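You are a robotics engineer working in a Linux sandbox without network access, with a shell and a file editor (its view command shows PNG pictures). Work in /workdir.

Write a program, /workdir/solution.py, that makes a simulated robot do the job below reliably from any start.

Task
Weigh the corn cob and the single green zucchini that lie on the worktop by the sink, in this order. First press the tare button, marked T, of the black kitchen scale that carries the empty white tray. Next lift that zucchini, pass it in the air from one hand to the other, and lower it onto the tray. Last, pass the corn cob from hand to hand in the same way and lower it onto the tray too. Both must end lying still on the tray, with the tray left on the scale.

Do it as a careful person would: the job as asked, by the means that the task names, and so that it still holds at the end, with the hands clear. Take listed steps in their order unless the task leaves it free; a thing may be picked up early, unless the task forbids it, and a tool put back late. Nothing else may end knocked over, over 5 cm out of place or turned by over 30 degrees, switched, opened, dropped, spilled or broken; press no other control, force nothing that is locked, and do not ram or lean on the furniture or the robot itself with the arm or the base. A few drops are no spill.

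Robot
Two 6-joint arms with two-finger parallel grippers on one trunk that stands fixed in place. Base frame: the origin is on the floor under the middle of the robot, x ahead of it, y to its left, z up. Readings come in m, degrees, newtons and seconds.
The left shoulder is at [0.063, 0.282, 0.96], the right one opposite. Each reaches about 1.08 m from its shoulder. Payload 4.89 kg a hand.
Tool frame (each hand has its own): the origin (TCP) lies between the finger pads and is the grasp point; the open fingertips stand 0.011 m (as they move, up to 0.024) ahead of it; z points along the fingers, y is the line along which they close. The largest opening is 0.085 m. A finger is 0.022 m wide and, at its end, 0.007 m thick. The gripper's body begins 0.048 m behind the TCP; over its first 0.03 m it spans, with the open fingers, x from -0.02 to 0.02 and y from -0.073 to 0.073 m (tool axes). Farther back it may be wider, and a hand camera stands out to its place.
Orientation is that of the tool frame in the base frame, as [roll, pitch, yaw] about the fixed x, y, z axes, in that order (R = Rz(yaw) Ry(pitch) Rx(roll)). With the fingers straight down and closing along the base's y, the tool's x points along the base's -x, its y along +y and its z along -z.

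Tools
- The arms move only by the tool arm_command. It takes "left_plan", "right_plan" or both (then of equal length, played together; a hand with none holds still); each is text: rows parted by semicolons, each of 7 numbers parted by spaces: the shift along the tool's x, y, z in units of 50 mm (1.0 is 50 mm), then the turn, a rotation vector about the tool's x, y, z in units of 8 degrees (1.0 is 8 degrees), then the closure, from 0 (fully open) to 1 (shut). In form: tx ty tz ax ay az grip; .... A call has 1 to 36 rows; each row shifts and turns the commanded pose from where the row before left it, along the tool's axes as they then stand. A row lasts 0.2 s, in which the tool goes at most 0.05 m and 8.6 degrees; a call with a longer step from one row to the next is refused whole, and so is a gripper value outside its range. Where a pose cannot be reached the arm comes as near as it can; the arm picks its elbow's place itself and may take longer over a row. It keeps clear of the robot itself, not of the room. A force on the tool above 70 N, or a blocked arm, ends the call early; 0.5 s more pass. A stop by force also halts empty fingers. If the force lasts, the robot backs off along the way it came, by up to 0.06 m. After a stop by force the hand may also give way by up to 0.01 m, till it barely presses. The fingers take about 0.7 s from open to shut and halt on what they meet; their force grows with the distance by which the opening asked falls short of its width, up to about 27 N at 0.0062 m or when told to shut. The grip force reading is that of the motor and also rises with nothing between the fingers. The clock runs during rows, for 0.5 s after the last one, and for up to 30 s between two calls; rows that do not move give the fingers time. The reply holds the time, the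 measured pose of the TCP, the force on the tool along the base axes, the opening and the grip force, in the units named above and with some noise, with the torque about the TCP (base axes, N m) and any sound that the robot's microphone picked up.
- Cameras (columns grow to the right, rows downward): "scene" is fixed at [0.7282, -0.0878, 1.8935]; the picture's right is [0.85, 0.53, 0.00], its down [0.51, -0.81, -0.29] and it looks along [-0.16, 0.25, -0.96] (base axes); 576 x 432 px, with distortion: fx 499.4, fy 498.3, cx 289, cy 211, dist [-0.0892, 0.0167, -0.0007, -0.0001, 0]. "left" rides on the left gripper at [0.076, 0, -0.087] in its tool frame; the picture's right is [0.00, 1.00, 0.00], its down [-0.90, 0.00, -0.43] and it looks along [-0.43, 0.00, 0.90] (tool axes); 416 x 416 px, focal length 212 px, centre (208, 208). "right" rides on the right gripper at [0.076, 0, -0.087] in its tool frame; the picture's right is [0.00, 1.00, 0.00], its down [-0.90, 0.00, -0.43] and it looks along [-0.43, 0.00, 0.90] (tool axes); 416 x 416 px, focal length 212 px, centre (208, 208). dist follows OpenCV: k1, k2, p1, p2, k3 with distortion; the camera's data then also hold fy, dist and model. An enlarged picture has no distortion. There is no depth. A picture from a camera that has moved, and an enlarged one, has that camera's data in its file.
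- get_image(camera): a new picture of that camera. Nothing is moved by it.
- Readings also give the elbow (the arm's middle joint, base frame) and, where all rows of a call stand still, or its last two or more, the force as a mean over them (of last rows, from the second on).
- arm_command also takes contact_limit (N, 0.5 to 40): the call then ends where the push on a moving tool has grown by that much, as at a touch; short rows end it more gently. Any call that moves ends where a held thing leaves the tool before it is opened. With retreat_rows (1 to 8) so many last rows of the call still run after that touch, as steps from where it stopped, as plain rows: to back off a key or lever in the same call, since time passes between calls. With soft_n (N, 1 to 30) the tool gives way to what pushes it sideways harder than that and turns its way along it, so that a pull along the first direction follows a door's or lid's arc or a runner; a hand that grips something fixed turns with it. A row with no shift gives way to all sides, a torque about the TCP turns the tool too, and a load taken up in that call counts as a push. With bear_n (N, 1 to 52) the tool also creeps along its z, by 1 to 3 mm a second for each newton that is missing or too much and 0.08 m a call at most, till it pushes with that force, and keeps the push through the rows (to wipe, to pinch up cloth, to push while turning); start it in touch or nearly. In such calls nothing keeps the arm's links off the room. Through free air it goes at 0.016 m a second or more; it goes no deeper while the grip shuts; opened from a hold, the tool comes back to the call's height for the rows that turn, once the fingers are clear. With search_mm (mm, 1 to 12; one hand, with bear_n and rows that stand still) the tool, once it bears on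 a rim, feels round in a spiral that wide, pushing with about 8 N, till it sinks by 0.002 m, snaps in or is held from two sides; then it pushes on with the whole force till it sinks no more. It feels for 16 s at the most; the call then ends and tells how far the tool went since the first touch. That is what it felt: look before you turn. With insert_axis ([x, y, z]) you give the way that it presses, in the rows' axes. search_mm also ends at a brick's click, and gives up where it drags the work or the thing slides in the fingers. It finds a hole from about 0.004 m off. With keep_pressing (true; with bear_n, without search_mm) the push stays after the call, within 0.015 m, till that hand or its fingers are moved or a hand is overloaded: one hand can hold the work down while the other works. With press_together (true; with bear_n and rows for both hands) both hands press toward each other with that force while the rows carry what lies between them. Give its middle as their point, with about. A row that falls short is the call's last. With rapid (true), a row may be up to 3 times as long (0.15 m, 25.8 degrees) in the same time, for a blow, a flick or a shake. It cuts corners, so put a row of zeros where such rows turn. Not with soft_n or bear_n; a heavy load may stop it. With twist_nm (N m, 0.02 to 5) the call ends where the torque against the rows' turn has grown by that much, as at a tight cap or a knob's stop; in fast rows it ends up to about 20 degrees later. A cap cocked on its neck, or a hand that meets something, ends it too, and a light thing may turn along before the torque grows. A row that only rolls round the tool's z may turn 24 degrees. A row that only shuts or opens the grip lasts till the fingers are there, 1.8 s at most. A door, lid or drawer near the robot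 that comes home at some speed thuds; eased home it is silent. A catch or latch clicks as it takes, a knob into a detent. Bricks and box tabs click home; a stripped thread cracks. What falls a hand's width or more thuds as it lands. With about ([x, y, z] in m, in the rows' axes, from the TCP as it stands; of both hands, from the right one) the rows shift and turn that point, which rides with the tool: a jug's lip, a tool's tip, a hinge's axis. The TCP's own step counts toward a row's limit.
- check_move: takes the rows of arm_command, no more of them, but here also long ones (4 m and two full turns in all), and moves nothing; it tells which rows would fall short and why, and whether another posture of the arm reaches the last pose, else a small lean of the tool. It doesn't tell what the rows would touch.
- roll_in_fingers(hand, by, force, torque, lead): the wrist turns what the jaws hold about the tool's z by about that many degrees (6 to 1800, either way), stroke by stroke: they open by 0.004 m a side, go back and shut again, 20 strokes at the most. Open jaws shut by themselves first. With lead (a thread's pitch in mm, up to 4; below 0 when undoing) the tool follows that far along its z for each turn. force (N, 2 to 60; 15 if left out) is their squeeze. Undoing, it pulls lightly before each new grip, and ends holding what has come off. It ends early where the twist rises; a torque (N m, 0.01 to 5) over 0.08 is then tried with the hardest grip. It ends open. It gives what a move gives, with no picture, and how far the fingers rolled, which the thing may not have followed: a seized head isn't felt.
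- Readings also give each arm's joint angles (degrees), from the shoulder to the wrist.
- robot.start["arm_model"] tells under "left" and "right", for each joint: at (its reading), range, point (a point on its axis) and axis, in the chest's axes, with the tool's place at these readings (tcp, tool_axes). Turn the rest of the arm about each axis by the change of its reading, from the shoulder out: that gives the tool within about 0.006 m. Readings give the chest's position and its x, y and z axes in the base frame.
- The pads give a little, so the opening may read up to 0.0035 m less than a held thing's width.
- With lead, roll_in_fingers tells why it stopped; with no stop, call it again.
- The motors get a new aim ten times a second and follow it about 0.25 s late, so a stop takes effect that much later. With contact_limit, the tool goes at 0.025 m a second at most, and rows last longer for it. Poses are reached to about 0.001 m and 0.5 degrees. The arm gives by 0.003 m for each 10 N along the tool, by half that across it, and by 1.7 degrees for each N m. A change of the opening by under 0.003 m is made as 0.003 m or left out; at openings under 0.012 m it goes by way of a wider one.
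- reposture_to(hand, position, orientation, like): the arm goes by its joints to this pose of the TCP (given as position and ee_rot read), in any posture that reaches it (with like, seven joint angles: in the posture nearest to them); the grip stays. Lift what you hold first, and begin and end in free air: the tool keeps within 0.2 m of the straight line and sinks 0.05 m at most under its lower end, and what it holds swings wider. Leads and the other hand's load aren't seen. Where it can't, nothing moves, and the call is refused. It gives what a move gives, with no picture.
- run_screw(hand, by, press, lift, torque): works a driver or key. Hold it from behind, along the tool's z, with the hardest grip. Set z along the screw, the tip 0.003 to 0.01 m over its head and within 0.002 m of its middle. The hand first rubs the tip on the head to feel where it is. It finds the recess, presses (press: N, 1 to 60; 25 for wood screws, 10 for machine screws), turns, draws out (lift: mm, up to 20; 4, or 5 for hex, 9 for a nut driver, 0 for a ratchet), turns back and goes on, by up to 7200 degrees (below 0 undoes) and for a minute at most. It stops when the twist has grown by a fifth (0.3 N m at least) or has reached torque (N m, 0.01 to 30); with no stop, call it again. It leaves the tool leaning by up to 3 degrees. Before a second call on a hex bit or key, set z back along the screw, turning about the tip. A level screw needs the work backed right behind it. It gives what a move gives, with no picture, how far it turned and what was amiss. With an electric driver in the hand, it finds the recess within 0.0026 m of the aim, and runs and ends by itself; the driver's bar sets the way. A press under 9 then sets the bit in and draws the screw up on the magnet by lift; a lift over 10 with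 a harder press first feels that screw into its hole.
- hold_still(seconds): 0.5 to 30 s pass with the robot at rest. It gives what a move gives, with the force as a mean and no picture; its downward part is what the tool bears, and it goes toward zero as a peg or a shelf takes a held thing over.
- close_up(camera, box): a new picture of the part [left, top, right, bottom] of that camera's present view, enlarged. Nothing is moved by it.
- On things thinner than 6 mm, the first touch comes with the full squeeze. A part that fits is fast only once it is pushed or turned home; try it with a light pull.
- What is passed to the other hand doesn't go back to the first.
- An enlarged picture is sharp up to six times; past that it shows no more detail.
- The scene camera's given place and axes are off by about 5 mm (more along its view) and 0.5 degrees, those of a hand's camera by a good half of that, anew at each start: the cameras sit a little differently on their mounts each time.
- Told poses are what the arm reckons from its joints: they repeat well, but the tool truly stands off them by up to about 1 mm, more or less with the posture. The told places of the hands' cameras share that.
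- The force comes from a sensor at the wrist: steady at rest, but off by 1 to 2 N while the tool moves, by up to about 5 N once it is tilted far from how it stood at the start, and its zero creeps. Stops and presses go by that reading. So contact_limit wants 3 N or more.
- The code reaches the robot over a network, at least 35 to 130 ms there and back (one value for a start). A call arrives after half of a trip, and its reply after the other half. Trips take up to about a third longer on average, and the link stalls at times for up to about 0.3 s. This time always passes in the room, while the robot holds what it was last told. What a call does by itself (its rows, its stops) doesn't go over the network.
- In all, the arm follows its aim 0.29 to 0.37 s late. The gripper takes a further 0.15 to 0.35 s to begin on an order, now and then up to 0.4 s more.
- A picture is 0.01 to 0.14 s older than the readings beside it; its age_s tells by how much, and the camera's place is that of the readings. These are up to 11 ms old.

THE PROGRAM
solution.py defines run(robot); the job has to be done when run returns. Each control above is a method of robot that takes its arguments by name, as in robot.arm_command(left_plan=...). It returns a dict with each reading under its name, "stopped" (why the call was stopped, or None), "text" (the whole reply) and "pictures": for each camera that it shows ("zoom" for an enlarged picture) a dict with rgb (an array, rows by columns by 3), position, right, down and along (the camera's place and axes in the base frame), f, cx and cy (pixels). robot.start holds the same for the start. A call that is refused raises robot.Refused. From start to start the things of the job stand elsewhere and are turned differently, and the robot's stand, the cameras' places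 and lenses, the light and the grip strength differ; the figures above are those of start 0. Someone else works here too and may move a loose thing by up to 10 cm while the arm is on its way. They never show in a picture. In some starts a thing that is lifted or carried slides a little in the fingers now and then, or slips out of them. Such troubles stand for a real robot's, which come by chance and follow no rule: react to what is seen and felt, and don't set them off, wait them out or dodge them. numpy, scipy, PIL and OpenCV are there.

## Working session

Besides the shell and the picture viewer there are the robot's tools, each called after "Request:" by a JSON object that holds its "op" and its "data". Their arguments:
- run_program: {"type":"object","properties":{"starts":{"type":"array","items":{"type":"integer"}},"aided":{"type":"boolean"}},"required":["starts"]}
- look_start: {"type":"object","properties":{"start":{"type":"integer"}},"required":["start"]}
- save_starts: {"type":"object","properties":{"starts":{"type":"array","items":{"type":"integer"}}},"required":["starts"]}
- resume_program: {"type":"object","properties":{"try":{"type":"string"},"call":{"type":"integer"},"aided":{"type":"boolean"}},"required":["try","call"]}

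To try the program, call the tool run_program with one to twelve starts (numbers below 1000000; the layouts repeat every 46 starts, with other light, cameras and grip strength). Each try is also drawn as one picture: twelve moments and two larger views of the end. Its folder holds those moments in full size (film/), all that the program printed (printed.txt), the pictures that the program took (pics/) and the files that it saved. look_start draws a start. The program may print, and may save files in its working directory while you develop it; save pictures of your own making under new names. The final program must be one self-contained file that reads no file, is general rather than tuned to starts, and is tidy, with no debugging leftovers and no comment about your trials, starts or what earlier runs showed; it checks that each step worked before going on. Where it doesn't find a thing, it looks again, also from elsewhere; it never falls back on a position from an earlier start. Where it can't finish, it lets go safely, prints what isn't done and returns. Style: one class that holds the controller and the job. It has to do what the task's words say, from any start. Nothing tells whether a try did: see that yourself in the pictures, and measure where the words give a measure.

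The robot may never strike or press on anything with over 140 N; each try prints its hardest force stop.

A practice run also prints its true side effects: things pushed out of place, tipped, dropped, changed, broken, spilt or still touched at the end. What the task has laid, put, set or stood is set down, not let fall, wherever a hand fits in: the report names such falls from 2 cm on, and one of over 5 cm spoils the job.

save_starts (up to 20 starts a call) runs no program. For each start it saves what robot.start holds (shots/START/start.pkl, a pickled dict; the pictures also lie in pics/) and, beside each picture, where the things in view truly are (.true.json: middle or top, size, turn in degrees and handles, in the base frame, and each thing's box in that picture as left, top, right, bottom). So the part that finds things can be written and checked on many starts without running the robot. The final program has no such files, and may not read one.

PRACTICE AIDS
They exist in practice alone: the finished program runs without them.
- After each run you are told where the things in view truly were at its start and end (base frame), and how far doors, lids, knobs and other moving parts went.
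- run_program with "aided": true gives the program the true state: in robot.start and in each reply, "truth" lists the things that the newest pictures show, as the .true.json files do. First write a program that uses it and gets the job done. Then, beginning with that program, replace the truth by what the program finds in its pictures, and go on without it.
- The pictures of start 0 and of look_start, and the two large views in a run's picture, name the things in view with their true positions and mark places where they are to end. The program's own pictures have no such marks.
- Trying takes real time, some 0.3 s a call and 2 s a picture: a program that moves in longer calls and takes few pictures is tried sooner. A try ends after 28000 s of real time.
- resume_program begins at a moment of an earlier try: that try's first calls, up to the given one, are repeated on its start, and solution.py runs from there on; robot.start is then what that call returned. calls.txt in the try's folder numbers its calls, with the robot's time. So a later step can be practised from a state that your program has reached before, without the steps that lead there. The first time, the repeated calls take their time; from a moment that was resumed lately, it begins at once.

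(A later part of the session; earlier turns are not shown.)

View /workdir/runs/010_start52/film.png

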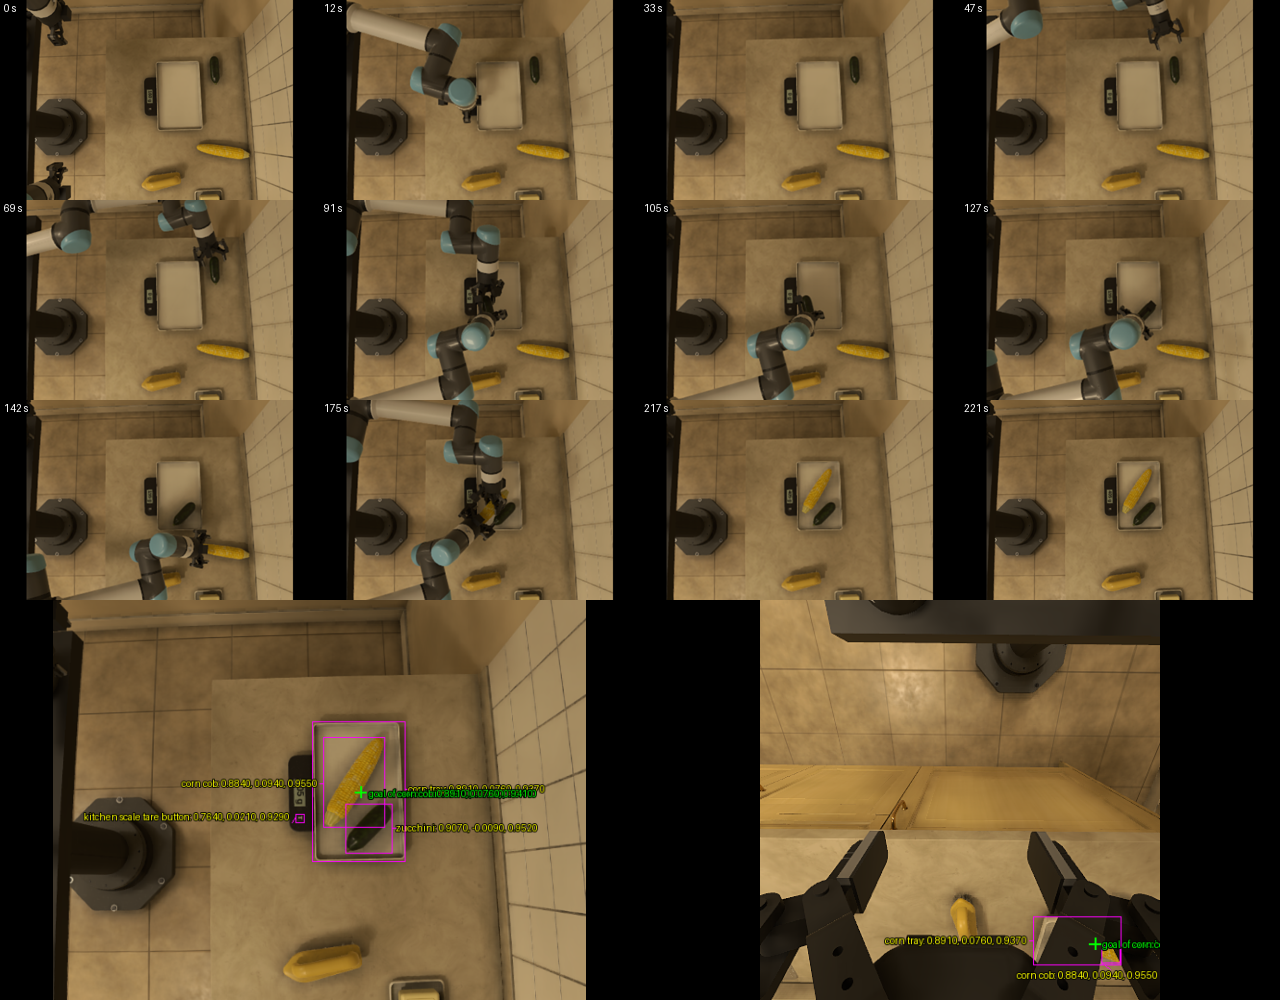

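```bash
cd /workdir && wc -l job.py && sed -n 1,430p job.py
```

```text
1289 job.py
"""Tare a kitchen scale, then pass a zucchini and a corn cob from hand to hand onto its tray.

Poses are 4 x 4 matrices in the base frame, lengths are in metres and angles in degrees.
Solids are stood in for by spheres, given as rows of (x, y, z, radius).
"""

from types import SimpleNamespace

import cv2
import numpy as np
from numpy.linalg import inv, norm
from scipy.spatial import cKDTree
from scipy.spatial.transform import Rotation

# The robot.
SIDE = {"left": 1, "right": -1}
OTHER = {"left": "right", "right": "left"}
ARM_BASE = np.array([0.06, 0.42, 0.96])
UPPER_ARM, FOREARM, WRIST_OFFSET, WRIST_LINK, HAND_LENGTH = 0.425, 0.392, 0.134, 0.100, 0.242
REST_PLACE = np.array([0.36, 0.30, 1.20])
CAMERA_PLACE, CAMERA_AXIS = np.array([0.076, 0, -0.087]), np.array([-0.43, 0, 0.90])
WIDE, SHUT = 0.085, 0.0
ROW_SHIFT, ROW_TURN, MAX_ROWS = 0.05, 8.0, 36

# The workplace. The scale's frame lies under its display, with x toward the tray.
WORKTOP, SCALE_TOP, BUTTON_TOP, TRAY_FLOOR, TRAY_RIM = 0.910, 0.928, 0.931, 0.931, 0.946
WORK_CENTRE, WORK_HALF = (0.88, -0.06), (0.35, 0.72)
WALL_X = 1.18
CLUTTER_HEIGHT = 0.085
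SCALE_MIDDLE, SCALE_HALF = 0.086, (0.110, 0.085)
DISPLAY_HALF, BUTTON_Y = (0.0125, 0.030), -0.055
TRAY_MIDDLE, TRAY_HALF, TRAY_WALL = 0.126, (0.095, 0.150), 0.005

# The vegetables, in the order of the job: (place along the axis, radius) in mm, where their
# telling colour begins, and how far from the middle a hand may hold them (best place first).
VEGETABLES = (
    dict(name="zucchini", coloured_from=-0.064, holds=(0.022, 0.030, 0.038),
         profile=((-63.6, 1), (-62.8, 6), (-59, 12), (-54, 15.6), (-49, 18), (-39, 20.6), (-15, 20.6),
                  (15, 20.2), (33, 19), (41, 16.8), (50, 12.3), (57, 6.3), (58, 1))),
    dict(name="corn cob", coloured_from=-0.078, holds=(0.026, 0.038, 0.050),
         profile=((-111, 6), (-108, 9.3), (-77, 22), (-60, 23.2), (-15, 22.7), (20, 21.6), (50, 20.3),
                  (75, 18), (92, 14.5), (103, 10), (110, 5), (112, 1))),
)
LUMPINESS = 0.0012

# The manner of working.
STAND_OFF, LIFT = 0.08, 0.06
HAND_SPACING = 0.044
WANTED_GAP = 0.012
ATTEMPTS = 6
BLURS = (4.0, 2.4, 1.4)


class WeighingJob:
    """Finds the things, plans the two arms' moves and carries out the weighing."""

    def __init__(self, robot):
        self.robot = robot
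        self.readings = robot.start
        self.aim = {hand: self._tool(hand) for hand in SIDE}
        self.opening = {hand: WIDE for hand in SIDE}
        self.camera_shift = {camera: np.zeros(3) for camera in ("left", "right", "scene")}
        self.scale = self.tray = self.clutter = None
        self.bumps = np.empty((0, 3))
        self.things = [self._describe(**kind) for kind in VEGETABLES]

    @staticmethod
    def _describe(name, coloured_from, holds, profile):
        """A vegetable's shape, with its axis along x, and what is known of its whereabouts."""
        stations, radii = np.array(profile).T / 1000
        angles = np.linspace(0, 2 * np.pi, 20, endpoint=False)
        skin = np.array([(s, r * np.cos(a), r * np.sin(a))
                         for s, r in zip(stations, radii) for a in angles])
        radii = radii + LUMPINESS
        core = np.linspace(stations[0] + 0.012, stations[-1] - 0.012, 11)
        spheres = np.column_stack([core, 0 * core, 0 * core, np.interp(core, stations, radii)])
        return SimpleNamespace(
            name=name, stations=stations, radii=radii, radius=radii.max(), holds=holds,
            slack_opening=2 * radii.max() + 0.014, skin=skin, spheres=spheres,
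            coloured_from=coloured_from, coloured=skin[skin[:, 0] >= coloured_from],
            lying=None, holder=None, in_hand=None, taker=None, set_down=False)

    # ------------------------------------------------------------------ the job

    def work(self):
        """Does the whole job, or lets go safely and prints what is left undone."""
        undone = ["pressing the tare button"] + [f"weighing the {t.name}" for t in self.things]
        try:
            self._get_ready()
            self._tare()
            undone.pop(0)
            for thing in self.things:
                self._weigh(thing)
                undone.pop(0)
            undone.append("leaving both vegetables still on the tray, and the tray on the scale")
            self._check_result()
        except (RuntimeError, self.robot.Refused) as trouble:
            print(f"Giving up: {trouble}.")
            try:
                self._let_go()
            except (RuntimeError, self.robot.Refused) as further:
                print(f"The hands could not be cleared: {further}.")
            print(f"Not done: {'; '.join(undone)}.")
        else:
            print("Done: the zucchini and the corn cob lie still on the tared scale's tray.")

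    def _get_ready(self):
        for hand in SIDE:
            self._grip(hand, WIDE)
            self._rest(hand)
            self._calibrate(hand)

    def _tare(self):
        """Presses T until the display shows a single digit."""
        for _ in range(ATTEMPTS):
            try:
                self._let_go()
                self._survey()
                self._press_button()
                print("The scale is tared.")
                return
            except RuntimeError as trouble:
                print(f"Taring: {trouble}.")
        raise RuntimeError("the scale could not be tared")

    def _press_button(self):
        hand, press = self._plan_press()
        self._travel(hand, self._backed(press))
        scale, _ = self._read_panel(self._look(hand), self.scale)
        shift = (scale - self.scale) @ [0, BUTTON_Y, 0, 1]
        if norm(shift) > 0.03:
            raise RuntimeError("the scale has been moved")
        self.camera_shift["scene"] += shift[:3]
        self.scale, self.tray, press = (
            self._pose(*shift[:3]) @ pose for pose in (self.scale, self.tray, press))
        self._grip(hand, SHUT)
        self._glide(hand, self._pose(z=0.012) @ press)
        self._glide(hand, self._pose(z=-0.009) @ press, step=0.002, contact_limit=9)
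        self._glide(hand, self._pose(z=0.02) @ press)
        self._glide(hand, self._backed(press))
        self._grip(hand, WIDE)
        _, zeroed = self._read_panel(self._look(hand), self.scale)
        if not zeroed:
            raise RuntimeError("the display has not gone to zero")

    def _weigh(self, thing):
        """Gets one vegetable onto the tray; once passed on, it stays with the second hand."""
        for tries_left in range(2 * ATTEMPTS, -1, -1):
            try:
                self._let_go()
                self._survey(thing)
                if thing.set_down and self._on_tray(thing):
                    print(f"The {thing.name} lies on the tray.")
                    return
                if tries_left:
                    self._pick_up(thing)
                    if thing.taker is None:
                        self._pass_over(thing)
                    self._put_down(thing, *self._tray_spots(thing))
                    thing.set_down = True
            except RuntimeError as trouble:
                print(f"Weighing the {thing.name}: {trouble}.")
        raise RuntimeError(f"the {thing.name} could not be put on the tray")

    def _check_result(self):
        """Waits until both vegetables lie still on the tray, and puts back one that has left it."""
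        for _ in range(2 * ATTEMPTS):
            before = [thing.lying for thing in self.things]
            self._note(self.robot.hold_still(seconds=2))
            self._survey(*self.things)
            strays = [thing for thing in self.things if not self._on_tray(thing)]
            if strays:
                self._weigh(strays[0])
            elif all(old is not None and norm(thing.lying[:2, 3] - old[:2, 3]) < 0.002
                     for thing, old in zip(self.things, before)):
                break
        else:
            raise RuntimeError("the vegetables do not come to rest on the tray")
        middle = (inv(self.scale) @ self.tray)[:2, 3] - (SCALE_MIDDLE, 0)
        if np.any(np.abs(middle) > SCALE_HALF):
            raise RuntimeError("the tray has left the scale")

    def _pick_up(self, thing):
        """Looks from close by, following the vegetable if it was moved, then takes and lifts it."""
        hands = [thing.taker] if thing.taker else list(SIDE)
        plan = self._plan_pick(thing, hands)
        hand = plan.hand
        for _ in range(ATTEMPTS):
            self._travel(hand, self._backed(plan.tool))
            if not self._find(thing, self._look(hand), near=thing.lying):
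                raise RuntimeError("it is no longer where it was seen")
            plan = self._plan_pick(thing, [hand])
            if self._is_near(self.aim[hand], self._backed(plan.tool), 0.025, 25):
                break
        else:
            raise RuntimeError("it keeps moving")
        self._travel(hand, self._backed(plan.tool))
        self._grip(hand, plan.opening)
        self._glide(hand, self._backed(plan.tool, 0.05))
        if self._glide(hand, plan.tool, step=0.005, contact_limit=6):
            if not self._is_near(self._tool(hand), plan.tool, 0.004, 3):
                self.bumps = np.vstack([self.bumps, self._lowest_finger(hand)])
                raise RuntimeError("the fingers met something on the way down")
        thing.set_down = False
        self._grip(hand, SHUT)
        if not self._has_hold(hand, thing):
            raise RuntimeError("the fingers closed on nothing")
        thing.holder, thing.in_hand, thing.lying = hand, inv(plan.grip), None
        self._glide(hand, self._lifted(self.aim[hand]), step=0.012)
        self._check_seat(thing)

    def _pass_over(self, thing):
        """Brings the hands together; the first lets go only when the second has a firm hold."""
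        giver, taker = thing.holder, OTHER[thing.holder]
        for _ in range(ATTEMPTS):
            plan = self._plan_meeting(thing)
            self._travel(giver, plan.giver)
            self._travel(taker, self._backed(plan.taker))
            self._track(thing)
            target = self._tool(giver) @ thing.in_hand @ plan.turn @ plan.grip
            if self._is_near(target, plan.taker, 0.008, 10):
                self._glide(taker, self._backed(target, 0.05))
                bumped = self._glide(taker, target, step=0.005, contact_limit=6)
                self._check_hold()
                if not bumped:
                    self._grip(taker, SHUT)
                    if self._has_hold(taker, thing):
                        break
                    self._grip(taker, WIDE)
                self._glide(taker, self._backed(target))
            self._rest(taker)
        else:
            raise RuntimeError("the second hand got no hold")
        thing.holder, thing.taker, thing.in_hand = taker, taker, inv(plan.grip)
        self._grip(giver, WIDE)
        self._glide(giver, self._backed(self.aim[giver]), step=0.015)
        self._track(thing)
        self._rest(giver)
        print(f"The {thing.name} has passed from the {giver} hand to the {taker}.")

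    def _put_down(self, thing, spots, spot_cost):
        """Lowers the held vegetable onto one of the spots until it is felt to rest there."""
        hand = thing.holder
        for _ in range(ATTEMPTS):
            tool, seat = self._plan_placing(thing, hand, spots, spot_cost), thing.in_hand
            self._travel(hand, self._lifted(tool))
            self._check_seat(thing)
            if not self._is_near(seat, thing.in_hand, 0.004, 4):
                continue
            self._glide(hand, self._lifted(tool, 0.03), step=0.012)
            self._glide(hand, self._lifted(tool, 0.012), step=0.005, contact_limit=3.5)
            felt = (self.readings["stopped"]
                    or self._glide(hand, self._pose(z=-0.02) @ tool, step=0.0015, contact_limit=3.5))
            if felt and self._tool(hand)[2, 3] < tool[2, 3] + 0.011:
                self._release(thing, hand, thing.slack_opening)
                return
            self._glide(hand, self._lifted(tool), step=0.012)
            self._watch(thing)
        raise RuntimeError("it does not touch down where it should")

    def _release(self, thing, hand, opening):
        thing.lying, thing.holder = self._tool(hand) @ thing.in_hand, None
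        self._grip(hand, opening)
        self._glide(hand, self._backed(self.aim[hand]), step=0.012)
        self._grip(hand, WIDE)

    def _let_go(self):
        """Sets down whatever is still held, on the worktop, and clears both hands away."""
        for thing in self.things:
            if thing.holder and not self._has_hold(thing.holder, thing):
                thing.holder = thing.lying = None
        holders = [thing.holder for thing in self.things]
        for hand in SIDE:
            if hand not in holders and self.aim[hand][0, 3] > REST_PLACE[0] + 0.05:
                self._grip(hand, max(self.opening[hand], 0.06))
                self._glide(hand, self._backed(self.aim[hand], 0.06))
                self._grip(hand, WIDE)
                self._rest(hand)
        for thing in self.things:
            if thing.holder:
                hand = thing.holder
                try:
                    self._put_down(thing, *self._worktop_spots(thing))
                except RuntimeError as trouble:
                    print(f"Setting the {thing.name} down: {trouble}.")
                    self._feel_down(thing, hand)
                self._rest(hand)

    def _feel_down(self, thing, hand):
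        """The last resort: with the fingers pointing down, sinks until the worktop is felt."""
        if thing.holder:
            spots, cost = self._worktop_spots(thing)
            x, y = spots[cost.argmin(), :2, 3]
            self._travel(hand, self._pose(x, y, WORKTOP + 0.17, roll=180, yaw=180))
            lowest = self._pose(x, y, WORKTOP + 0.02, roll=180, yaw=180)
            self._glide(hand, lowest, step=0.003, contact_limit=5)
            self._release(thing, hand, 0.065)
        self._grip(hand, WIDE)

    def _has_hold(self, hand, thing):
        return abs(self.readings[f"{hand}_finger_gap"] - 1.8 * thing.radius) < 0.012

    def _check_hold(self):
        for thing in self.things:
            if thing.holder and not self._has_hold(thing.holder, thing):
                thing.holder = thing.lying = None
                raise RuntimeError(f"the {thing.name} has slipped out of the hand")

    def _on_tray(self, thing):
        """Whether the vegetable lies inside the rim, down on the tray's floor."""
        spheres = self._carry(inv(self.tray) @ thing.lying, thing.spheres)
        return (self._outline(spheres, TRAY_HALF).max() < 0
                and thing.lying[2, 3] < TRAY_FLOOR + thing.radius + 0.01)

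    @staticmethod
    def _held_at(thing):
        """Where along its axis the pads hold the vegetable."""
        return (inv(thing.in_hand) @ [0, 0, 0.004, 1])[0]

    # ------------------------------------------------------------------ planning

    def _plan_press(self):
        """The hand, and its pose with the shut fingertips on the button."""
        lean, heading, yaw = self._grid(range(0, 41, 5), range(-60, 61, 20), range(-30, 31, 10))
        frames = (self.scale @ self._pose(y=BUTTON_Y, z=BUTTON_TOP, pitch=-lean, yaw=heading)
                  @ self._pose(roll=180, yaw=yaw - heading + 180))
        downhill = np.clip(-frames[:, 2, :2] * 0.1, (-0.008, -0.005), (0.008, 0.005))
        tools = frames @ self._pose(*-downhill.T, -self._finger_tip(SHUT))
        options = []
        for hand in SIDE:
            cost = (lean / 10) ** 2 + (yaw / 30) ** 2 + self._reach_cost(hand, tools)
            cost += self._reach_cost(hand, self._backed(tools))
            best, total = self._cheapest(cost, lambda i: self._gap_cost(self._room_gap(
                self._body(hand, self._pose(z=0.004) @ tools[i], SHUT), None)))
            options.append((total, hand, best))
        total, hand, best = min(options)
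        if not np.isfinite(total):
            raise RuntimeError("the tare button is out of reach")
        return hand, tools[best]

    def _plan_pick(self, thing, hands):
        """The best hold beside the lying vegetable's middle, leaving room for the other hand or,
        if it has been passed on already, fit for laying it on the tray."""
        end, along, lean, flip, depth, roll, skew, opening = self._grid(
            (0, 180), thing.holds, range(-10, 61, 10), (0, 180), (0.004, 0.008, 0.012, 0.016),
            range(-35, 36, 7), (-16, -8, 0, 8, 16), (0.062, 0.072, WIDE))
        cost = (self._hold_cost(thing, along, lean, depth) + (roll / 20) ** 2 + (skew / 7) ** 2
                + (WIDE - opening) * 30)
        if thing.taker:
            wanted = self._plan_last_hold(thing, thing.taker, 0, thing.holds[0])
            cost += (((lean - wanted.lean) / 6) ** 2 + ((depth - wanted.depth) / 0.003) ** 2
                     + (flip != wanted.flip) * 8)
        tools = thing.lying @ self._hold(end, along, lean, flip, depth, roll, skew)
        lying = np.broadcast_to(thing.lying, tools.shape)
        options = []
        for hand in hands:
            turn = Rotation.from_matrix(self.aim[hand][:3, :3].T @ tools[:, :3, :3]).magnitude()
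            best, total = self._best_landing(thing, hand, tools, lying, opening, cost + 0.3 * turn)
            options.append((total - 10 * SIDE[hand] * thing.lying[1, 3], hand, best))
        total, hand, best = min(options)
        if not np.isfinite(total):
            raise RuntimeError("no hold on it can be reached")
        grip = self._hold(end[best], along[best], lean[best], flip[best], depth[best])
        return SimpleNamespace(hand=hand, tool=tools[best], grip=grip, opening=opening[best])

    def _plan_placing(self, thing, hand, spots, spot_cost):
        """The tool's pose for laying the held vegetable down. Where the hold leaves no better way,
        the fingers or one end of the vegetable come down first, by a few millimetres."""
        hover, pitch, manner_cost = np.array([
            (0, 0, 0), (0.004, 0, 3), (0.008, 0, 8), (0, -5, 8), (0, 5, 8), (0, -10, 24), (0, 10, 24)]).T
        hover += thing.spheres[-1, 0] * np.sin(np.radians(abs(pitch)))
        manner, spot, roll = self._grid(range(len(hover)), range(len(spots)), range(-35, 36, 5))
        tools = spots[spot] @ self._pose(z=hover[manner], roll=roll, pitch=pitch[manner])
        tools = tools @ inv(thing.in_hand)
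        cost = spot_cost[spot] + manner_cost[manner] + (roll / 20) ** 2
        best, total = self._best_landing(thing, hand, tools, spots[spot], thing.slack_opening, cost)
        if not np.isfinite(total):
            raise RuntimeError("no place for it can be reached")
        return tools[best]

    def _plan_last_hold(self, thing, hand, end, along):
        """The hold in which the second hand can best lay the vegetable on the tray."""
        ways = self._ways_to_tray(thing, end, along, *self._tray_spots(thing))
        best, total = self._best_landing(
            thing, hand, ways.tool, ways.lying, thing.slack_opening, ways.cost)
        if not np.isfinite(total):
            raise RuntimeError("no place on the tray can be reached")
        return SimpleNamespace(**{name: values[best] for name, values in vars(ways).items()})

    def _ways_to_tray(self, thing, end, along, spots, spot_cost):
        """Several holds at each of the spots, rolled about the vegetable's axis in several ways."""
        spot, lean, flip, depth, roll = self._grid(
            range(len(spots)), (10, 25, 40, 52), (0, 180), (0.004, 0.009, 0.014), range(-30, 31, 10))
        cost = spot_cost[spot] + self._hold_cost(thing, along, lean, depth) + (roll / 20) ** 2
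        tool = spots[spot] @ self._hold(end, along, lean, flip, depth, roll)
        return SimpleNamespace(
            spot=spot, lying=spots[spot], tool=tool, lean=lean, flip=flip, depth=depth, cost=cost)

    def _plan_meeting(self, thing):
        """Where and how both hands hold the vegetable at once, low over the worktop."""
        giver, taker = thing.holder, OTHER[thing.holder]
        hold, held_at = inv(thing.in_hand), self._held_at(thing)
        along = np.clip(HAND_SPACING - abs(held_at), 0.012, thing.holds[-1])
        end = 180 * (held_at > 0)
        last = self._plan_last_hold(thing, taker, end, along)
        grip = self._hold(end, along, last.lean, last.flip, last.depth)

        turns = np.arange(-180, 180, 15)
        taking = self._pose(roll=turns) @ grip
        backs = (0, 0.015, 0.03, 0.05)
        gaps = [self._gap_between(self._hand(self._backed(hold, a), giver_opening),
                                  self._hand(self._backed(taking, b), taker_opening))
                for back in backs for a, b, giver_opening, taker_opening in (
                    (0, back, 2 * thing.radius, WIDE), (back, 0, WIDE, 2 * thing.radius))]
        turn_cost = self._gap_cost(np.min(gaps, axis=0))

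        x, y, z, pitch, yaw = self._grid(
            (0.72, 0.78, 0.84), (-0.1, 0, 0.1), (1.02, 1.06, 1.11), (-20, 0, 20), range(0, 360, 15))
        sites = self._pose(x, y, z, pitch=pitch, yaw=yaw)
        site_cost = (z - 1.02) * 40 + (pitch / 15) ** 2 + abs(y) * 3 + (0.84 - x) * 5
        rolls = np.arange(-75, 76, 15)
        rolled = sites[:, None] @ self._pose(roll=rolls)
        tools, costs = {}, {}
        for hand, held in ((giver, hold), (taker, grip)):
            tools[hand] = rolled @ held
            costs[hand] = (self._reach_cost(hand, tools[hand]) + (rolls / 70) ** 2
                           + self._reach_cost(hand, self._backed(tools[hand])))
        travel = self._joints_for(giver, tools[giver]) - self._joints_for(giver, self.aim[giver])
        costs[giver] += np.nan_to_num(abs(travel).max(axis=-1)) / 200
        site, first, second = self._grid(range(len(sites)), range(len(rolls)), range(len(rolls)))
```

```bash
cd /workdir && sed -n 430,860p job.py
```

```text
        site, first, second = self._grid(range(len(sites)), range(len(rolls)), range(len(rolls)))
        turn = (rolls[second] - rolls[first] - turns[0]) // 15
        cost = (site_cost[site] + costs[giver][site, first] + costs[taker][site, second]
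                + turn_cost[turn])

        def crowding(i):
            giving, taking = tools[giver][site[i], first[i]], tools[taker][site[i], second[i]]
            arms = self._arm(giver, giving), self._arm(taker, taking)
            bodies = self._body(giver, giving, WIDE), self._body(taker, taking, WIDE)
            gaps = [self._room_gap(body, thing) - 0.015 for body in bodies]
            gaps += [self._room_gap(self._carry(sites[site[i]], thing.spheres), thing) - 0.02]
            gaps += [self._gap_between(arm, body) - 0.03 for arm, body in zip(arms, bodies[::-1])]
            return self._gap_cost(np.min(gaps, axis=0))

        best, total = self._cheapest(cost, crowding)
        if not np.isfinite(total):
            raise RuntimeError("the hands cannot meet on it as it is held")
        return SimpleNamespace(
            giver=tools[giver][site[best], first[best]], grip=grip,
            taker=tools[taker][site[best], second[best]], turn=self._pose(roll=turns[turn[best]]))

    def _plan_look(self, hand, point, axis):
        """A pose that gives the hand's camera a free view of the point, best along the axis."""
        lean, heading, spin, distance = self._grid(
            range(0, 61, 15), range(-120, 121, 30), range(0, 360, 45), (0.30, 0.38, 0.48))
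        turned = self._pose(*point, pitch=-lean, yaw=heading) @ self._pose(roll=180, yaw=spin)
        tools = turned @ self._pose(*-(CAMERA_PLACE + np.outer(distance, CAMERA_AXIS)).T)
        rays = turned[:, :3, :3] @ CAMERA_AXIS
        cost = (self._reach_cost(hand, tools) + 8 * distance + 5 * (1 - abs(rays @ axis))
                + abs(spin - 180) / 180)
        other = self._spheres_now(OTHER[hand])

        def crowding(i):
            body = self._body(hand, tools[i], WIDE)
            sight = np.insert(point - rays[i, None] * np.linspace(0.07, 0.3, 8)[:, None], 3, 0, axis=-1)
            gap = np.minimum(self._room_gap(body, None), self._gap_between(body, other))
            return (self._gap_cost(gap - 0.03, wanted=0.04)
                    + 100 * np.maximum(0.03 - self._gap_between(sight, other), 0))

        best, total = self._cheapest(cost, crowding)
        if not np.isfinite(total):
            raise RuntimeError("no place to look from can be reached")
        return tools[best]

    def _tray_spots(self, thing):
        """The best poses on the tray, with their costs; they leave room for a later vegetable."""
        later = next((other for other in self.things if other is not thing and not other.set_down), None)
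        spots, cost = self._fitting_spots(thing, 1 if later else 2)
        if later:
            cost += self._hindrance(thing, spots, later)
        keep = np.argsort(cost)[:600]
        return spots[keep], cost[keep]

    def _fitting_spots(self, thing, fineness):
        """Poses on the tray's floor that keep off its rim and off what lies there."""
        x, y, yaw = self._grid(
            np.linspace(-0.06, 0.06, 10 * fineness + 1), np.linspace(-0.08, 0.08, 8 * fineness + 1),
            np.arange(0, 360, 15 / fineness))
        spots = self._pose(x, y, TRAY_FLOOR + thing.radius, yaw=yaw)
        spheres = self._carry(spots, thing.spheres)
        margin = -(self._outline(spheres, TRAY_HALF) + spheres[..., 3]).max(axis=-1) - TRAY_WALL
        spots = self.tray @ spots
        gap = np.minimum(margin, self._room_gap(self._carry(
            self._pose(z=0.01) @ spots, thing.spheres), thing, floors=False) - 0.008)
        if gap.max() <= 0:
            raise RuntimeError(f"the tray has no room for the {thing.name}")
        cost = self._gap_cost(gap, wanted=0.016) + (x / 0.08) ** 2 + (y / 0.12) ** 2
        return spots[gap > 0], cost[gap > 0]

    def _hindrance(self, thing, spots, later):
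        """For each spot, the cost of the best way to lay the later vegetable down beside it."""
        on_the_right = later.lying is None or later.lying[1, 3] < self.tray[1, 3]
        ways = self._ways_to_tray(later, 0, later.holds[0], *self._fitting_spots(later, 1))
        cost = self._landing_cost(later, "left" if on_the_right else "right", ways.tool, ways.lying,
                                  later.slack_opening, ways.cost)
        order = np.argsort(cost)
        best = order[np.unique(ways.spot[order], return_index=True)[1]]
        least = np.full(len(spots), 30.0)
        for i in best[np.isfinite(cost[best])]:
            spheres = np.vstack([self._hand(ways.tool[i], later.slack_opening),
                                 self._carry(ways.lying[i], later.spheres + (0, 0, 0, 0.012))])
            hopeful = least > cost[i]
            gap = self._gap_to(thing, spots[hopeful], spheres)
            least[hopeful] = np.minimum(least[hopeful], cost[i] + self._gap_cost(gap, wanted=0.02))
        return least

    def _worktop_spots(self, thing):
        """Free poses on the worktop that both hands can reach."""
        x, y, yaw = self._grid(
            np.arange(0.70, 0.96, 0.05), np.arange(-0.35, 0.26, 0.05), range(0, 360, 30))
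        spots = self._pose(x, y, WORKTOP + thing.radius, yaw=yaw)
        gap = self._room_gap(self._carry(spots, thing.spheres), thing, floors=False)
        cost = self._gap_cost(gap - 0.01, wanted=0.03) + (abs(x - 0.75) + abs(y)) * 5
        cost[self._floor_height(spots[:, :2, 3]) > WORKTOP] = np.inf
        return spots, cost

    def _best_landing(self, thing, hand, tools, lying, opening, cost):
        """The cheapest of the poses in which the hand takes or leaves a lying vegetable."""
        opening = np.broadcast_to(opening, cost.shape)

        def crowding(i):
            gaps = []
            for back in (0, 0.015, 0.035, 0.06):
                body = self._body(hand, self._backed(tools[i], back), opening[i])
                gaps += [self._room_gap(body, thing), 1.5 * self._gap_to(thing, lying[i], body)]
            gaps.append(self._room_gap(self._hand(tools[i], 1.9 * thing.radius), thing))
            return self._gap_cost(np.min(gaps, axis=0))

        return self._cheapest(self._landing_cost(thing, hand, tools, lying, opening, cost), crowding)

    def _landing_cost(self, thing, hand, tools, lying, opening, cost):
        """Adds the quick terms: the fingers' height over the ground, and the arm's reach."""
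        ground = lying[:, 2, 3] - thing.radius
        height = np.empty(len(tools))
        for width in np.unique(opening):
            pick = np.broadcast_to(opening == width, cost.shape)
            spheres = np.vstack([self._hand_shape(w)[:22] for w in (width, 1.9 * thing.radius)])
            height[pick] = (tools[pick, 2, :3] @ spheres[:, :3].T - spheres[:, 3]).min(axis=1)
        cost = cost + np.where(height + tools[:, 2, 3] - ground > 0.002, 0, np.inf)
        for stage in (lambda t: t, self._lifted, self._backed):
            left = np.isfinite(cost)
            cost[left] += self._reach_cost(hand, stage(tools[left])) / 2
        return cost

    def _hold(self, end, along, lean, flip, depth, roll=0, skew=0):
        """The tool's pose in a vegetable's frame: astride one half, leaning toward that end."""
        return (self._pose(yaw=end) @ self._pose(x=along, roll=roll, yaw=skew)
                @ self._pose(pitch=lean) @ self._pose(z=depth, roll=180, yaw=flip))

    @staticmethod
    def _hold_cost(thing, along, lean, depth):
        return (((along - thing.holds[0]) / 0.008) ** 2 + ((lean - 8) / 30) ** 2
                + ((depth - 0.004) / 0.006) ** 2)

    def _reach_cost(self, hand, tools):
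        """Rises near a stretched elbow, a straight wrist and the joints' ends; else near zero."""
        _, _, elbow, tilt, wrist, spin = np.moveaxis(self._joints_for(hand, tools), -1, 0)
        cost = ((np.maximum(35 - elbow, 0) / 16) ** 2 + (np.maximum(abs(spin) - 150, 0) / 20) ** 2
                + (np.maximum(abs(wrist - 90) - 45, 0) / 15) ** 2)
        fine = ((elbow > 8) & (elbow < 150) & (tilt > 25) & (tilt < 255)
                & (abs(wrist - 90) < 72) & (abs(spin) < 171))
        return np.where(fine, cost, np.inf)

    @staticmethod
    def _gap_cost(gap, wanted=WANTED_GAP):
        return np.where(gap > 0, 8 * (np.maximum(wanted - gap, 0) / wanted) ** 2, np.inf)

    @staticmethod
    def _cheapest(cost, extra_cost, batch=150, limit=9000):
        """The index and total of the cheapest option; the dear extra cost is worked out lazily."""
        order = np.argsort(cost)[:limit]
        order = order[np.isfinite(cost[order])]
        best, least = 0, np.inf
        for start in range(0, len(order), batch):
            some = order[start:start + batch]
            if cost[some[0]] >= least:
                break
            total = cost[some] + extra_cost(some)
            if total.min() < least:
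                best, least = some[total.argmin()], total.min()
        return best, least

    # ------------------------------------------------------------------ shapes and gaps

    @staticmethod
    def _finger_tip(opening):
        """How far the fingertips stand ahead of the TCP; the fingers swing on links."""
        return np.sqrt(0.0571 ** 2 - (opening / 2 - 0.005) ** 2) - 0.0325

    def _hand_shape(self, opening):
        """The gripper as spheres in the tool frame; the first 22 are the ends of the fingers."""
        face, tip = opening / 2, self._finger_tip(opening)
        knuckle = np.array([face + 0.0245, tip - 0.052])
        crank = np.array([0.062 - 0.09 * max(0.04 - opening, 0), -0.066 - 0.26 * opening])
        joint, root = np.array([face + 0.007, tip - 0.043]), np.array([0.013, -0.08])
        finger = [(0.0085, face + 0.005, tip - 0.002, 0.002), (0.0085, face + 0.002, tip - 0.002, 0.002),
                  (0.005, face + 0.009, tip - 0.011, 0.005), (0.005, face + 0.007, tip - 0.024, 0.007),
                  (0.007, *knuckle, 0.008)]
        links = [(0.005, face + 0.007, tip - 0.034, 0.008)]
        links += [(0.007, *(knuckle + t * (crank - knuckle)), 0.008) for t in (0.33, 0.67, 1)]
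        links += [(0.011, *(joint + t * (root - joint)), 0.008) for t in (0, 0.25, 0.5, 0.75)]
        mirrors = np.array([(1, 1, 1, 1), (-1, 1, 1, 1), (1, -1, 1, 1), (-1, -1, 1, 1)])
        mounts = [(0.081, 0, -0.102, 0.022), (-0.043, 0, -0.103, 0.024)]
        housing = [(0, 0.011, -0.067, 0.018), (0, -0.011, -0.067, 0.018), (0, 0.025, -0.087, 0.022),
                   (0, -0.025, -0.087, 0.022), (0, 0, -0.125, 0.042), (0, 0, -0.165, 0.042)]
        return np.vstack([(mirrors[:, None] * finger).reshape(-1, 4), mounts,
                          (mirrors[:, None] * links).reshape(-1, 4), housing])

    def _hand(self, tools, opening):
        widths, which = np.unique(opening, return_inverse=True)
        shapes = np.array([self._hand_shape(width) for width in widths])
        return self._carry(tools, shapes[which.reshape(np.shape(opening))])

    def _arm(self, hand, tools):
        """The arm's links, from the shoulder to the gripper, as spheres."""
        shoulder, elbow, forearm_end, wrist_start, wrist, inward = self._links(
            hand, self._joints_for(hand, tools))[1]
        along = tools[..., :3, 2]
        links = ((shoulder + 0.138 * inward, elbow + 0.138 * inward, 0.06, 5),
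                 (elbow + 0.06 * inward, elbow, 0.065, 2), (elbow, forearm_end, 0.042, 8),
                 (forearm_end - 0.02 * inward, wrist_start, 0.046, 4),
                 (1.3 * wrist_start - 0.3 * wrist, wrist, 0.046, 4),
                 (wrist - 0.025 * along, wrist + 0.05 * along, 0.045, 3))
        spheres = [np.insert(a + t * (b - a), 3, radius, axis=-1)
                   for a, b, radius, count in links for t in np.linspace(0, 1, count)]
        return np.nan_to_num(np.stack(spheres, axis=-2), nan=0.0)

    def _body(self, hand, tools, opening):
        return np.concatenate([self._hand(tools, opening), self._arm(hand, tools)], axis=-2)

    def _lowest_finger(self, hand):
        tips = self._hand(self._tool(hand), self.opening[hand])[:20, :3]
        return tips[tips[:, 2].argmin()]

    def _room_gap(self, spheres, handled, floors=True):
        """The least gap to the room and the things in it. Level surfaces are known more
        exactly than the rest, so a gap above them counts threefold."""
        centres, radii, height = spheres[..., :3], spheres[..., 3], spheres[..., 2]
        over_top = np.maximum(WORK_CENTRE[0] - WORK_HALF[0] - centres[..., 0], 0)
        level = np.where(over_top > 0, np.hypot(over_top, np.maximum(height - WORKTOP, 0)),
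                         height - WORKTOP)
        gap = WALL_X + 0.01 - centres[..., 0]
        if self.tray is not None:
            scale = self._outline(self._carry(
                inv(self.scale @ self._pose(x=SCALE_MIDDLE)), spheres), SCALE_HALF) - 0.004
            tray = self._outline(self._carry(inv(self.tray), spheres), TRAY_HALF)
            for outline, top in ((scale, SCALE_TOP), (tray, TRAY_FLOOR)):
                level = np.minimum(level, np.hypot(np.maximum(outline, 0), np.maximum(height - top, 0)))
            rim = np.maximum(abs(tray + TRAY_WALL / 2) - TRAY_WALL / 2, 0)
            gap = np.minimum(gap, np.hypot(rim, np.maximum(height - TRAY_RIM, 0)))
        if self.clutter is not None:
            gap = np.minimum(gap, self.clutter.query(centres, distance_upper_bound=0.12)[0] + 0.004)
        gap = gap - radii
        if floors:
            gap = np.minimum(gap, 3 * (level - radii))
        gap = gap.min(axis=-1)
        for thing in self.things:
            if thing is not handled and thing.lying is not None:
                gap = np.minimum(gap, self._gap_to(thing, thing.lying, spheres))
        return gap

    def _gap_to(self, thing, poses, spheres):
        """The least gap between the spheres and a vegetable at the given pose or poses."""
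        offsets = spheres[..., :3] - poses[..., None, :3, 3]
        axis = poses[..., None, :3, 0]
        along = np.clip((offsets * axis).sum(axis=-1), thing.spheres[0, 0], thing.spheres[-1, 0])
        radius = np.interp(along, thing.stations, thing.radii)
        return (norm(offsets - along[..., None] * axis, axis=-1) - radius - spheres[..., 3]).min(axis=-1)

    @staticmethod
    def _gap_between(first, second):
        distance = norm(first[..., :, None, :3] - second[..., None, :, :3], axis=-1)
        return (distance - first[..., :, None, 3] - second[..., None, :, 3]).min(axis=(-1, -2))

    @staticmethod
    def _outline(points, half):
        """Signed distance in x and y from the edge of a rectangle about the origin."""
        beyond = abs(points[..., :2]) - half
        return norm(np.maximum(beyond, 0), axis=-1) + np.minimum(beyond.max(axis=-1), 0)

    def _floor_height(self, places):
        """The height of the worktop, scale, tray or rim at the given x and y."""
        height = np.full(places.shape[:-1], WORKTOP)
        if self.tray is not None:
            body = self.scale @ self._pose(x=SCALE_MIDDLE)
            scale = self._outline((places - body[:2, 3]) @ body[:2, :2], SCALE_HALF)
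            tray = self._outline((places - self.tray[:2, 3]) @ self.tray[:2, :2], TRAY_HALF)
            height = np.select([tray < -TRAY_WALL, tray < 0, scale < 0],
                               [TRAY_FLOOR, TRAY_RIM, SCALE_TOP], height)
        return height

    def _resting(self, thing, x, y, yaw):
        """The pose in which a vegetable at this place lies on what is under it."""
        along = np.arange(thing.stations[0] + 0.014, thing.stations[-1] - 0.014, 0.003)
        places = (x, y) + np.outer(along, (np.cos(np.radians(yaw)), np.sin(np.radians(yaw))))
        radii = np.interp(along, thing.stations, thing.radii)
        lowest = self._floor_height(places) + radii
        for other in self.things:
            if other is not thing and other.lying is not None:
                under = self._carry(other.lying, other.spheres)
                overlap = (radii[:, None] + under[:, 3]) ** 2 - np.square(
                    places[:, None] - under[:, :2]).sum(axis=-1)
                tops = np.where(overlap > 0.035 ** 2, under[:, 2] + np.sqrt(abs(overlap)), 0)
                lowest = np.maximum(lowest, tops.max(axis=1))
        slopes = np.linspace(-0.5, 0.5, 101)
        middles = (lowest - np.outer(slopes, along)).max(axis=1) + 0.001 * abs(slopes)
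        pitch = -np.degrees(np.arctan(slopes[middles.argmin()]))
        return self._pose(x, y, middles.min(), pitch=pitch, yaw=yaw)

    # ------------------------------------------------------------------ kinematics

    @staticmethod
    def _pose(x=0.0, y=0.0, z=0.0, roll=0.0, pitch=0.0, yaw=0.0):
        """Poses from places and fixed-axis angles; arrays are broadcast."""
        x, y, z, *angles = np.broadcast_arrays(x, y, z, roll, pitch, yaw)
        (cr, cp, cy), (sr, sp, sy) = np.cos(np.radians(angles)), np.sin(np.radians(angles))
        rows = np.array([[cy * cp, cy * sp * sr - sy * cr, cy * sp * cr + sy * sr, x],
                         [sy * cp, sy * sp * sr + cy * cr, sy * sp * cr - cy * sr, y],
                         [-sp, cp * sr, cp * cr, z], [0 * sp, 0 * sp, 0 * sp, 0 * sp + 1]])
        return np.ascontiguousarray(np.moveaxis(rows, (0, 1), (-2, -1)))

    @staticmethod
    def _grid(*axes):
        return [values.ravel() for values in np.meshgrid(*axes, indexing="ij")]

    @staticmethod
    def _carry(poses, points):
        """Points or spheres given in a frame, in the frame that its poses are given in."""
        moved = points[..., :3] @ np.swapaxes(poses[..., :3, :3], -1, -2) + poses[..., None, :3, 3]
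        rest = np.broadcast_to(points[..., 3:], moved.shape[:-1] + (points.shape[-1] - 3,))
        return np.concatenate([moved, rest], axis=-1)

    @staticmethod
    def _backed(tools, distance=STAND_OFF):
        """Drawn back along the fingers."""
        moved = tools.copy()
        moved[..., :3, 3] -= distance * tools[..., :3, 2]
        return moved

    @staticmethod
    def _lifted(tools, height=LIFT):
        """Raised, and drawn in a little where the hand leans, which spares the arm's reach."""
        moved = tools.copy()
        moved[..., :2, 3] -= 0.3 * height * tools[..., :2, 2]
        moved[..., 2, 3] += height
        return moved

    @staticmethod
    def _is_near(first, second, distance, angle):
        turn = Rotation.from_matrix(first[:3, :3].T @ second[:3, :3]).magnitude()
        return norm(first[:3, 3] - second[:3, 3]) < distance and np.degrees(turn) < angle

    @staticmethod
    def _joints_for(hand, tools):
        """The six joint angles, with the elbow up, for the tool poses; NaN where out of reach."""
        side, along = SIDE[hand], tools[..., :3, 2]
        wrist = tools[..., :3, 3] - HAND_LENGTH * along - ARM_BASE * (1, side, 1)
        with np.errstate(invalid="ignore", divide="ignore"):
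            heading = (np.arctan2(wrist[..., 1], wrist[..., 0])
                       + side * np.arcsin(WRIST_OFFSET / norm(wrist[..., :2], axis=-1)))
            ahead = np.stack([np.cos(heading), np.sin(heading), 0 * heading], axis=-1)
            across = np.stack([-np.sin(heading), np.cos(heading), 0 * heading], axis=-1)
            link = np.cross(along, across)
            link /= norm(link, axis=-1, keepdims=True)
            out = ((wrist - WRIST_LINK * link) * ahead).sum(axis=-1)
            up = wrist[..., 2] - WRIST_LINK * link[..., 2]
            elbow = np.arccos((out ** 2 + up ** 2 - UPPER_ARM ** 2 - FOREARM ** 2)
                              / (2 * UPPER_ARM * FOREARM))
            shoulder = np.arctan2(out, up) - np.arctan2(
                FOREARM * np.sin(elbow), UPPER_ARM + FOREARM * np.cos(elbow))
            dip = np.arctan2(-link[..., 2], (link * ahead).sum(axis=-1))
            bend = np.arccos(-side * (along * across).sum(axis=-1))
            spin = np.arctan2(-side * (link * tools[..., :3, 1]).sum(axis=-1),
                              -(link * tools[..., :3, 0]).sum(axis=-1))
        return np.degrees(np.stack(
            [-side * heading, shoulder, elbow, shoulder + elbow - dip, bend, spin], axis=-1))

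    def _links(self, hand, joints):
        """The tool poses for joint angles, with the links' ends and the way to the robot's middle."""
        side = SIDE[hand]
        base, shoulder, elbow, tilt, bend, spin = np.moveaxis(joints, -1, 0)
        at_shoulder = self._pose(*ARM_BASE * (1, side, 1), pitch=shoulder, yaw=-side * base)
        at_elbow = at_shoulder @ self._pose(z=UPPER_ARM, pitch=elbow)
        at_forearm_end = at_elbow @ self._pose(z=FOREARM, pitch=-tilt)
        at_wrist_start = at_forearm_end @ self._pose(y=-side * WRIST_OFFSET)
        at_wrist = at_wrist_start @ self._pose(x=WRIST_LINK, roll=side * (bend - 90))
        tools = at_wrist @ self._pose(z=-HAND_LENGTH, roll=180, yaw=180 + side * spin)
        frames = (at_shoulder, at_elbow, at_forearm_end, at_wrist_start, at_wrist)
        return tools, [frame[..., :3, 3] for frame in frames] + [-side * at_shoulder[..., :3, 1]]

    # ------------------------------------------------------------------ moving

    def _note(self, reply):
        self.readings = reply
        return reply

    def _tool(self, hand):
        return self._pose(*self.readings[f"{hand}_position"], *self.readings[f"{hand}_ee_rot"])

    def _rest(self, hand):
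        self._travel(hand, self._pose(*REST_PLACE * (1, SIDE[hand], 1), roll=180, yaw=180))

    def _travel(self, hand, goal):
        """Goes to a pose by the joints, on the lowest arc that is clear."""
        if self._is_near(self.aim[hand], goal, 0.002, 1):
            return
        start, end = self._joints_for(hand, self.aim[hand]), self._joints_for(hand, goal)
        if np.isnan(start).any():
            start = np.delete(self.readings[f"{hand}_joint angles"], 2)
        if np.isnan(end).any():
            raise RuntimeError("a pose is out of reach")
        load = next((thing for thing in self.things if thing.holder == hand), None)
        other = self._spheres_now(OTHER[hand])

        def arc(rise, late):
            def path(t):
                joints = start + np.outer(t, end - start)
                joints[:, 5] = start[5] + (end[5] - start[5]) * np.interp(t, late, (0, 1))
                joints[:, 1] -= rise * np.sin(np.pi * t) ** 0.7
                return self._links(hand, joints)[0]
            return path

        def cost(path, rise):
            t = np.linspace(0, 1, 41)
            tools = path(t)
            body = self._body(hand, tools, self.readings[f"{hand}_finger_gap"])
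            if load:
                body = np.concatenate([body, self._carry(tools @ load.in_hand, load.spheres)], axis=1)
            gap = np.minimum(self._room_gap(body, load), self._gap_between(body, other))
            wanted = np.minimum(0.03, np.minimum(gap[0] + 0.1 * t, gap[-1] + 0.1 * (1 - t)))
            return 1000 * (wanted - gap).max() + 0.5 * rise, gap.min() > min(gap[0], gap[-1], 0.004) - 0.003

        options = [(*cost(arc(rise, late), rise), rise, late) for rise in (0, 2, 4, 7, 11, 16, 22)
                   for late in ((0, 1), (0, 0.6), (0.4, 1))]
        _, clear, rise, late = min(options, key=lambda option: (not option[1], option[0]))
        if not clear:
            raise RuntimeError("no clear way was found")
        step, turn = (0.03, 6) if load else (0.045, 8)
        if self._follow(hand, arc(rise, late), step, turn):
            raise RuntimeError(f"the {hand} arm was stopped on its way")

    def _glide(self, hand, goal, step=0.02, **options):
        """Goes to a pose in a straight line; tells whether it was stopped."""
        start = self.aim[hand]
        turn = Rotation.from_matrix(start[:3, :3].T @ goal[:3, :3]).as_rotvec()

        def path(t):
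            poses = self._pose(*(start[:3, 3] + np.outer(t, goal[:3, 3] - start[:3, 3])).T)
            poses[:, :3, :3] = start[:3, :3] @ Rotation.from_rotvec(np.outer(t, turn)).as_matrix()
            return poses
```

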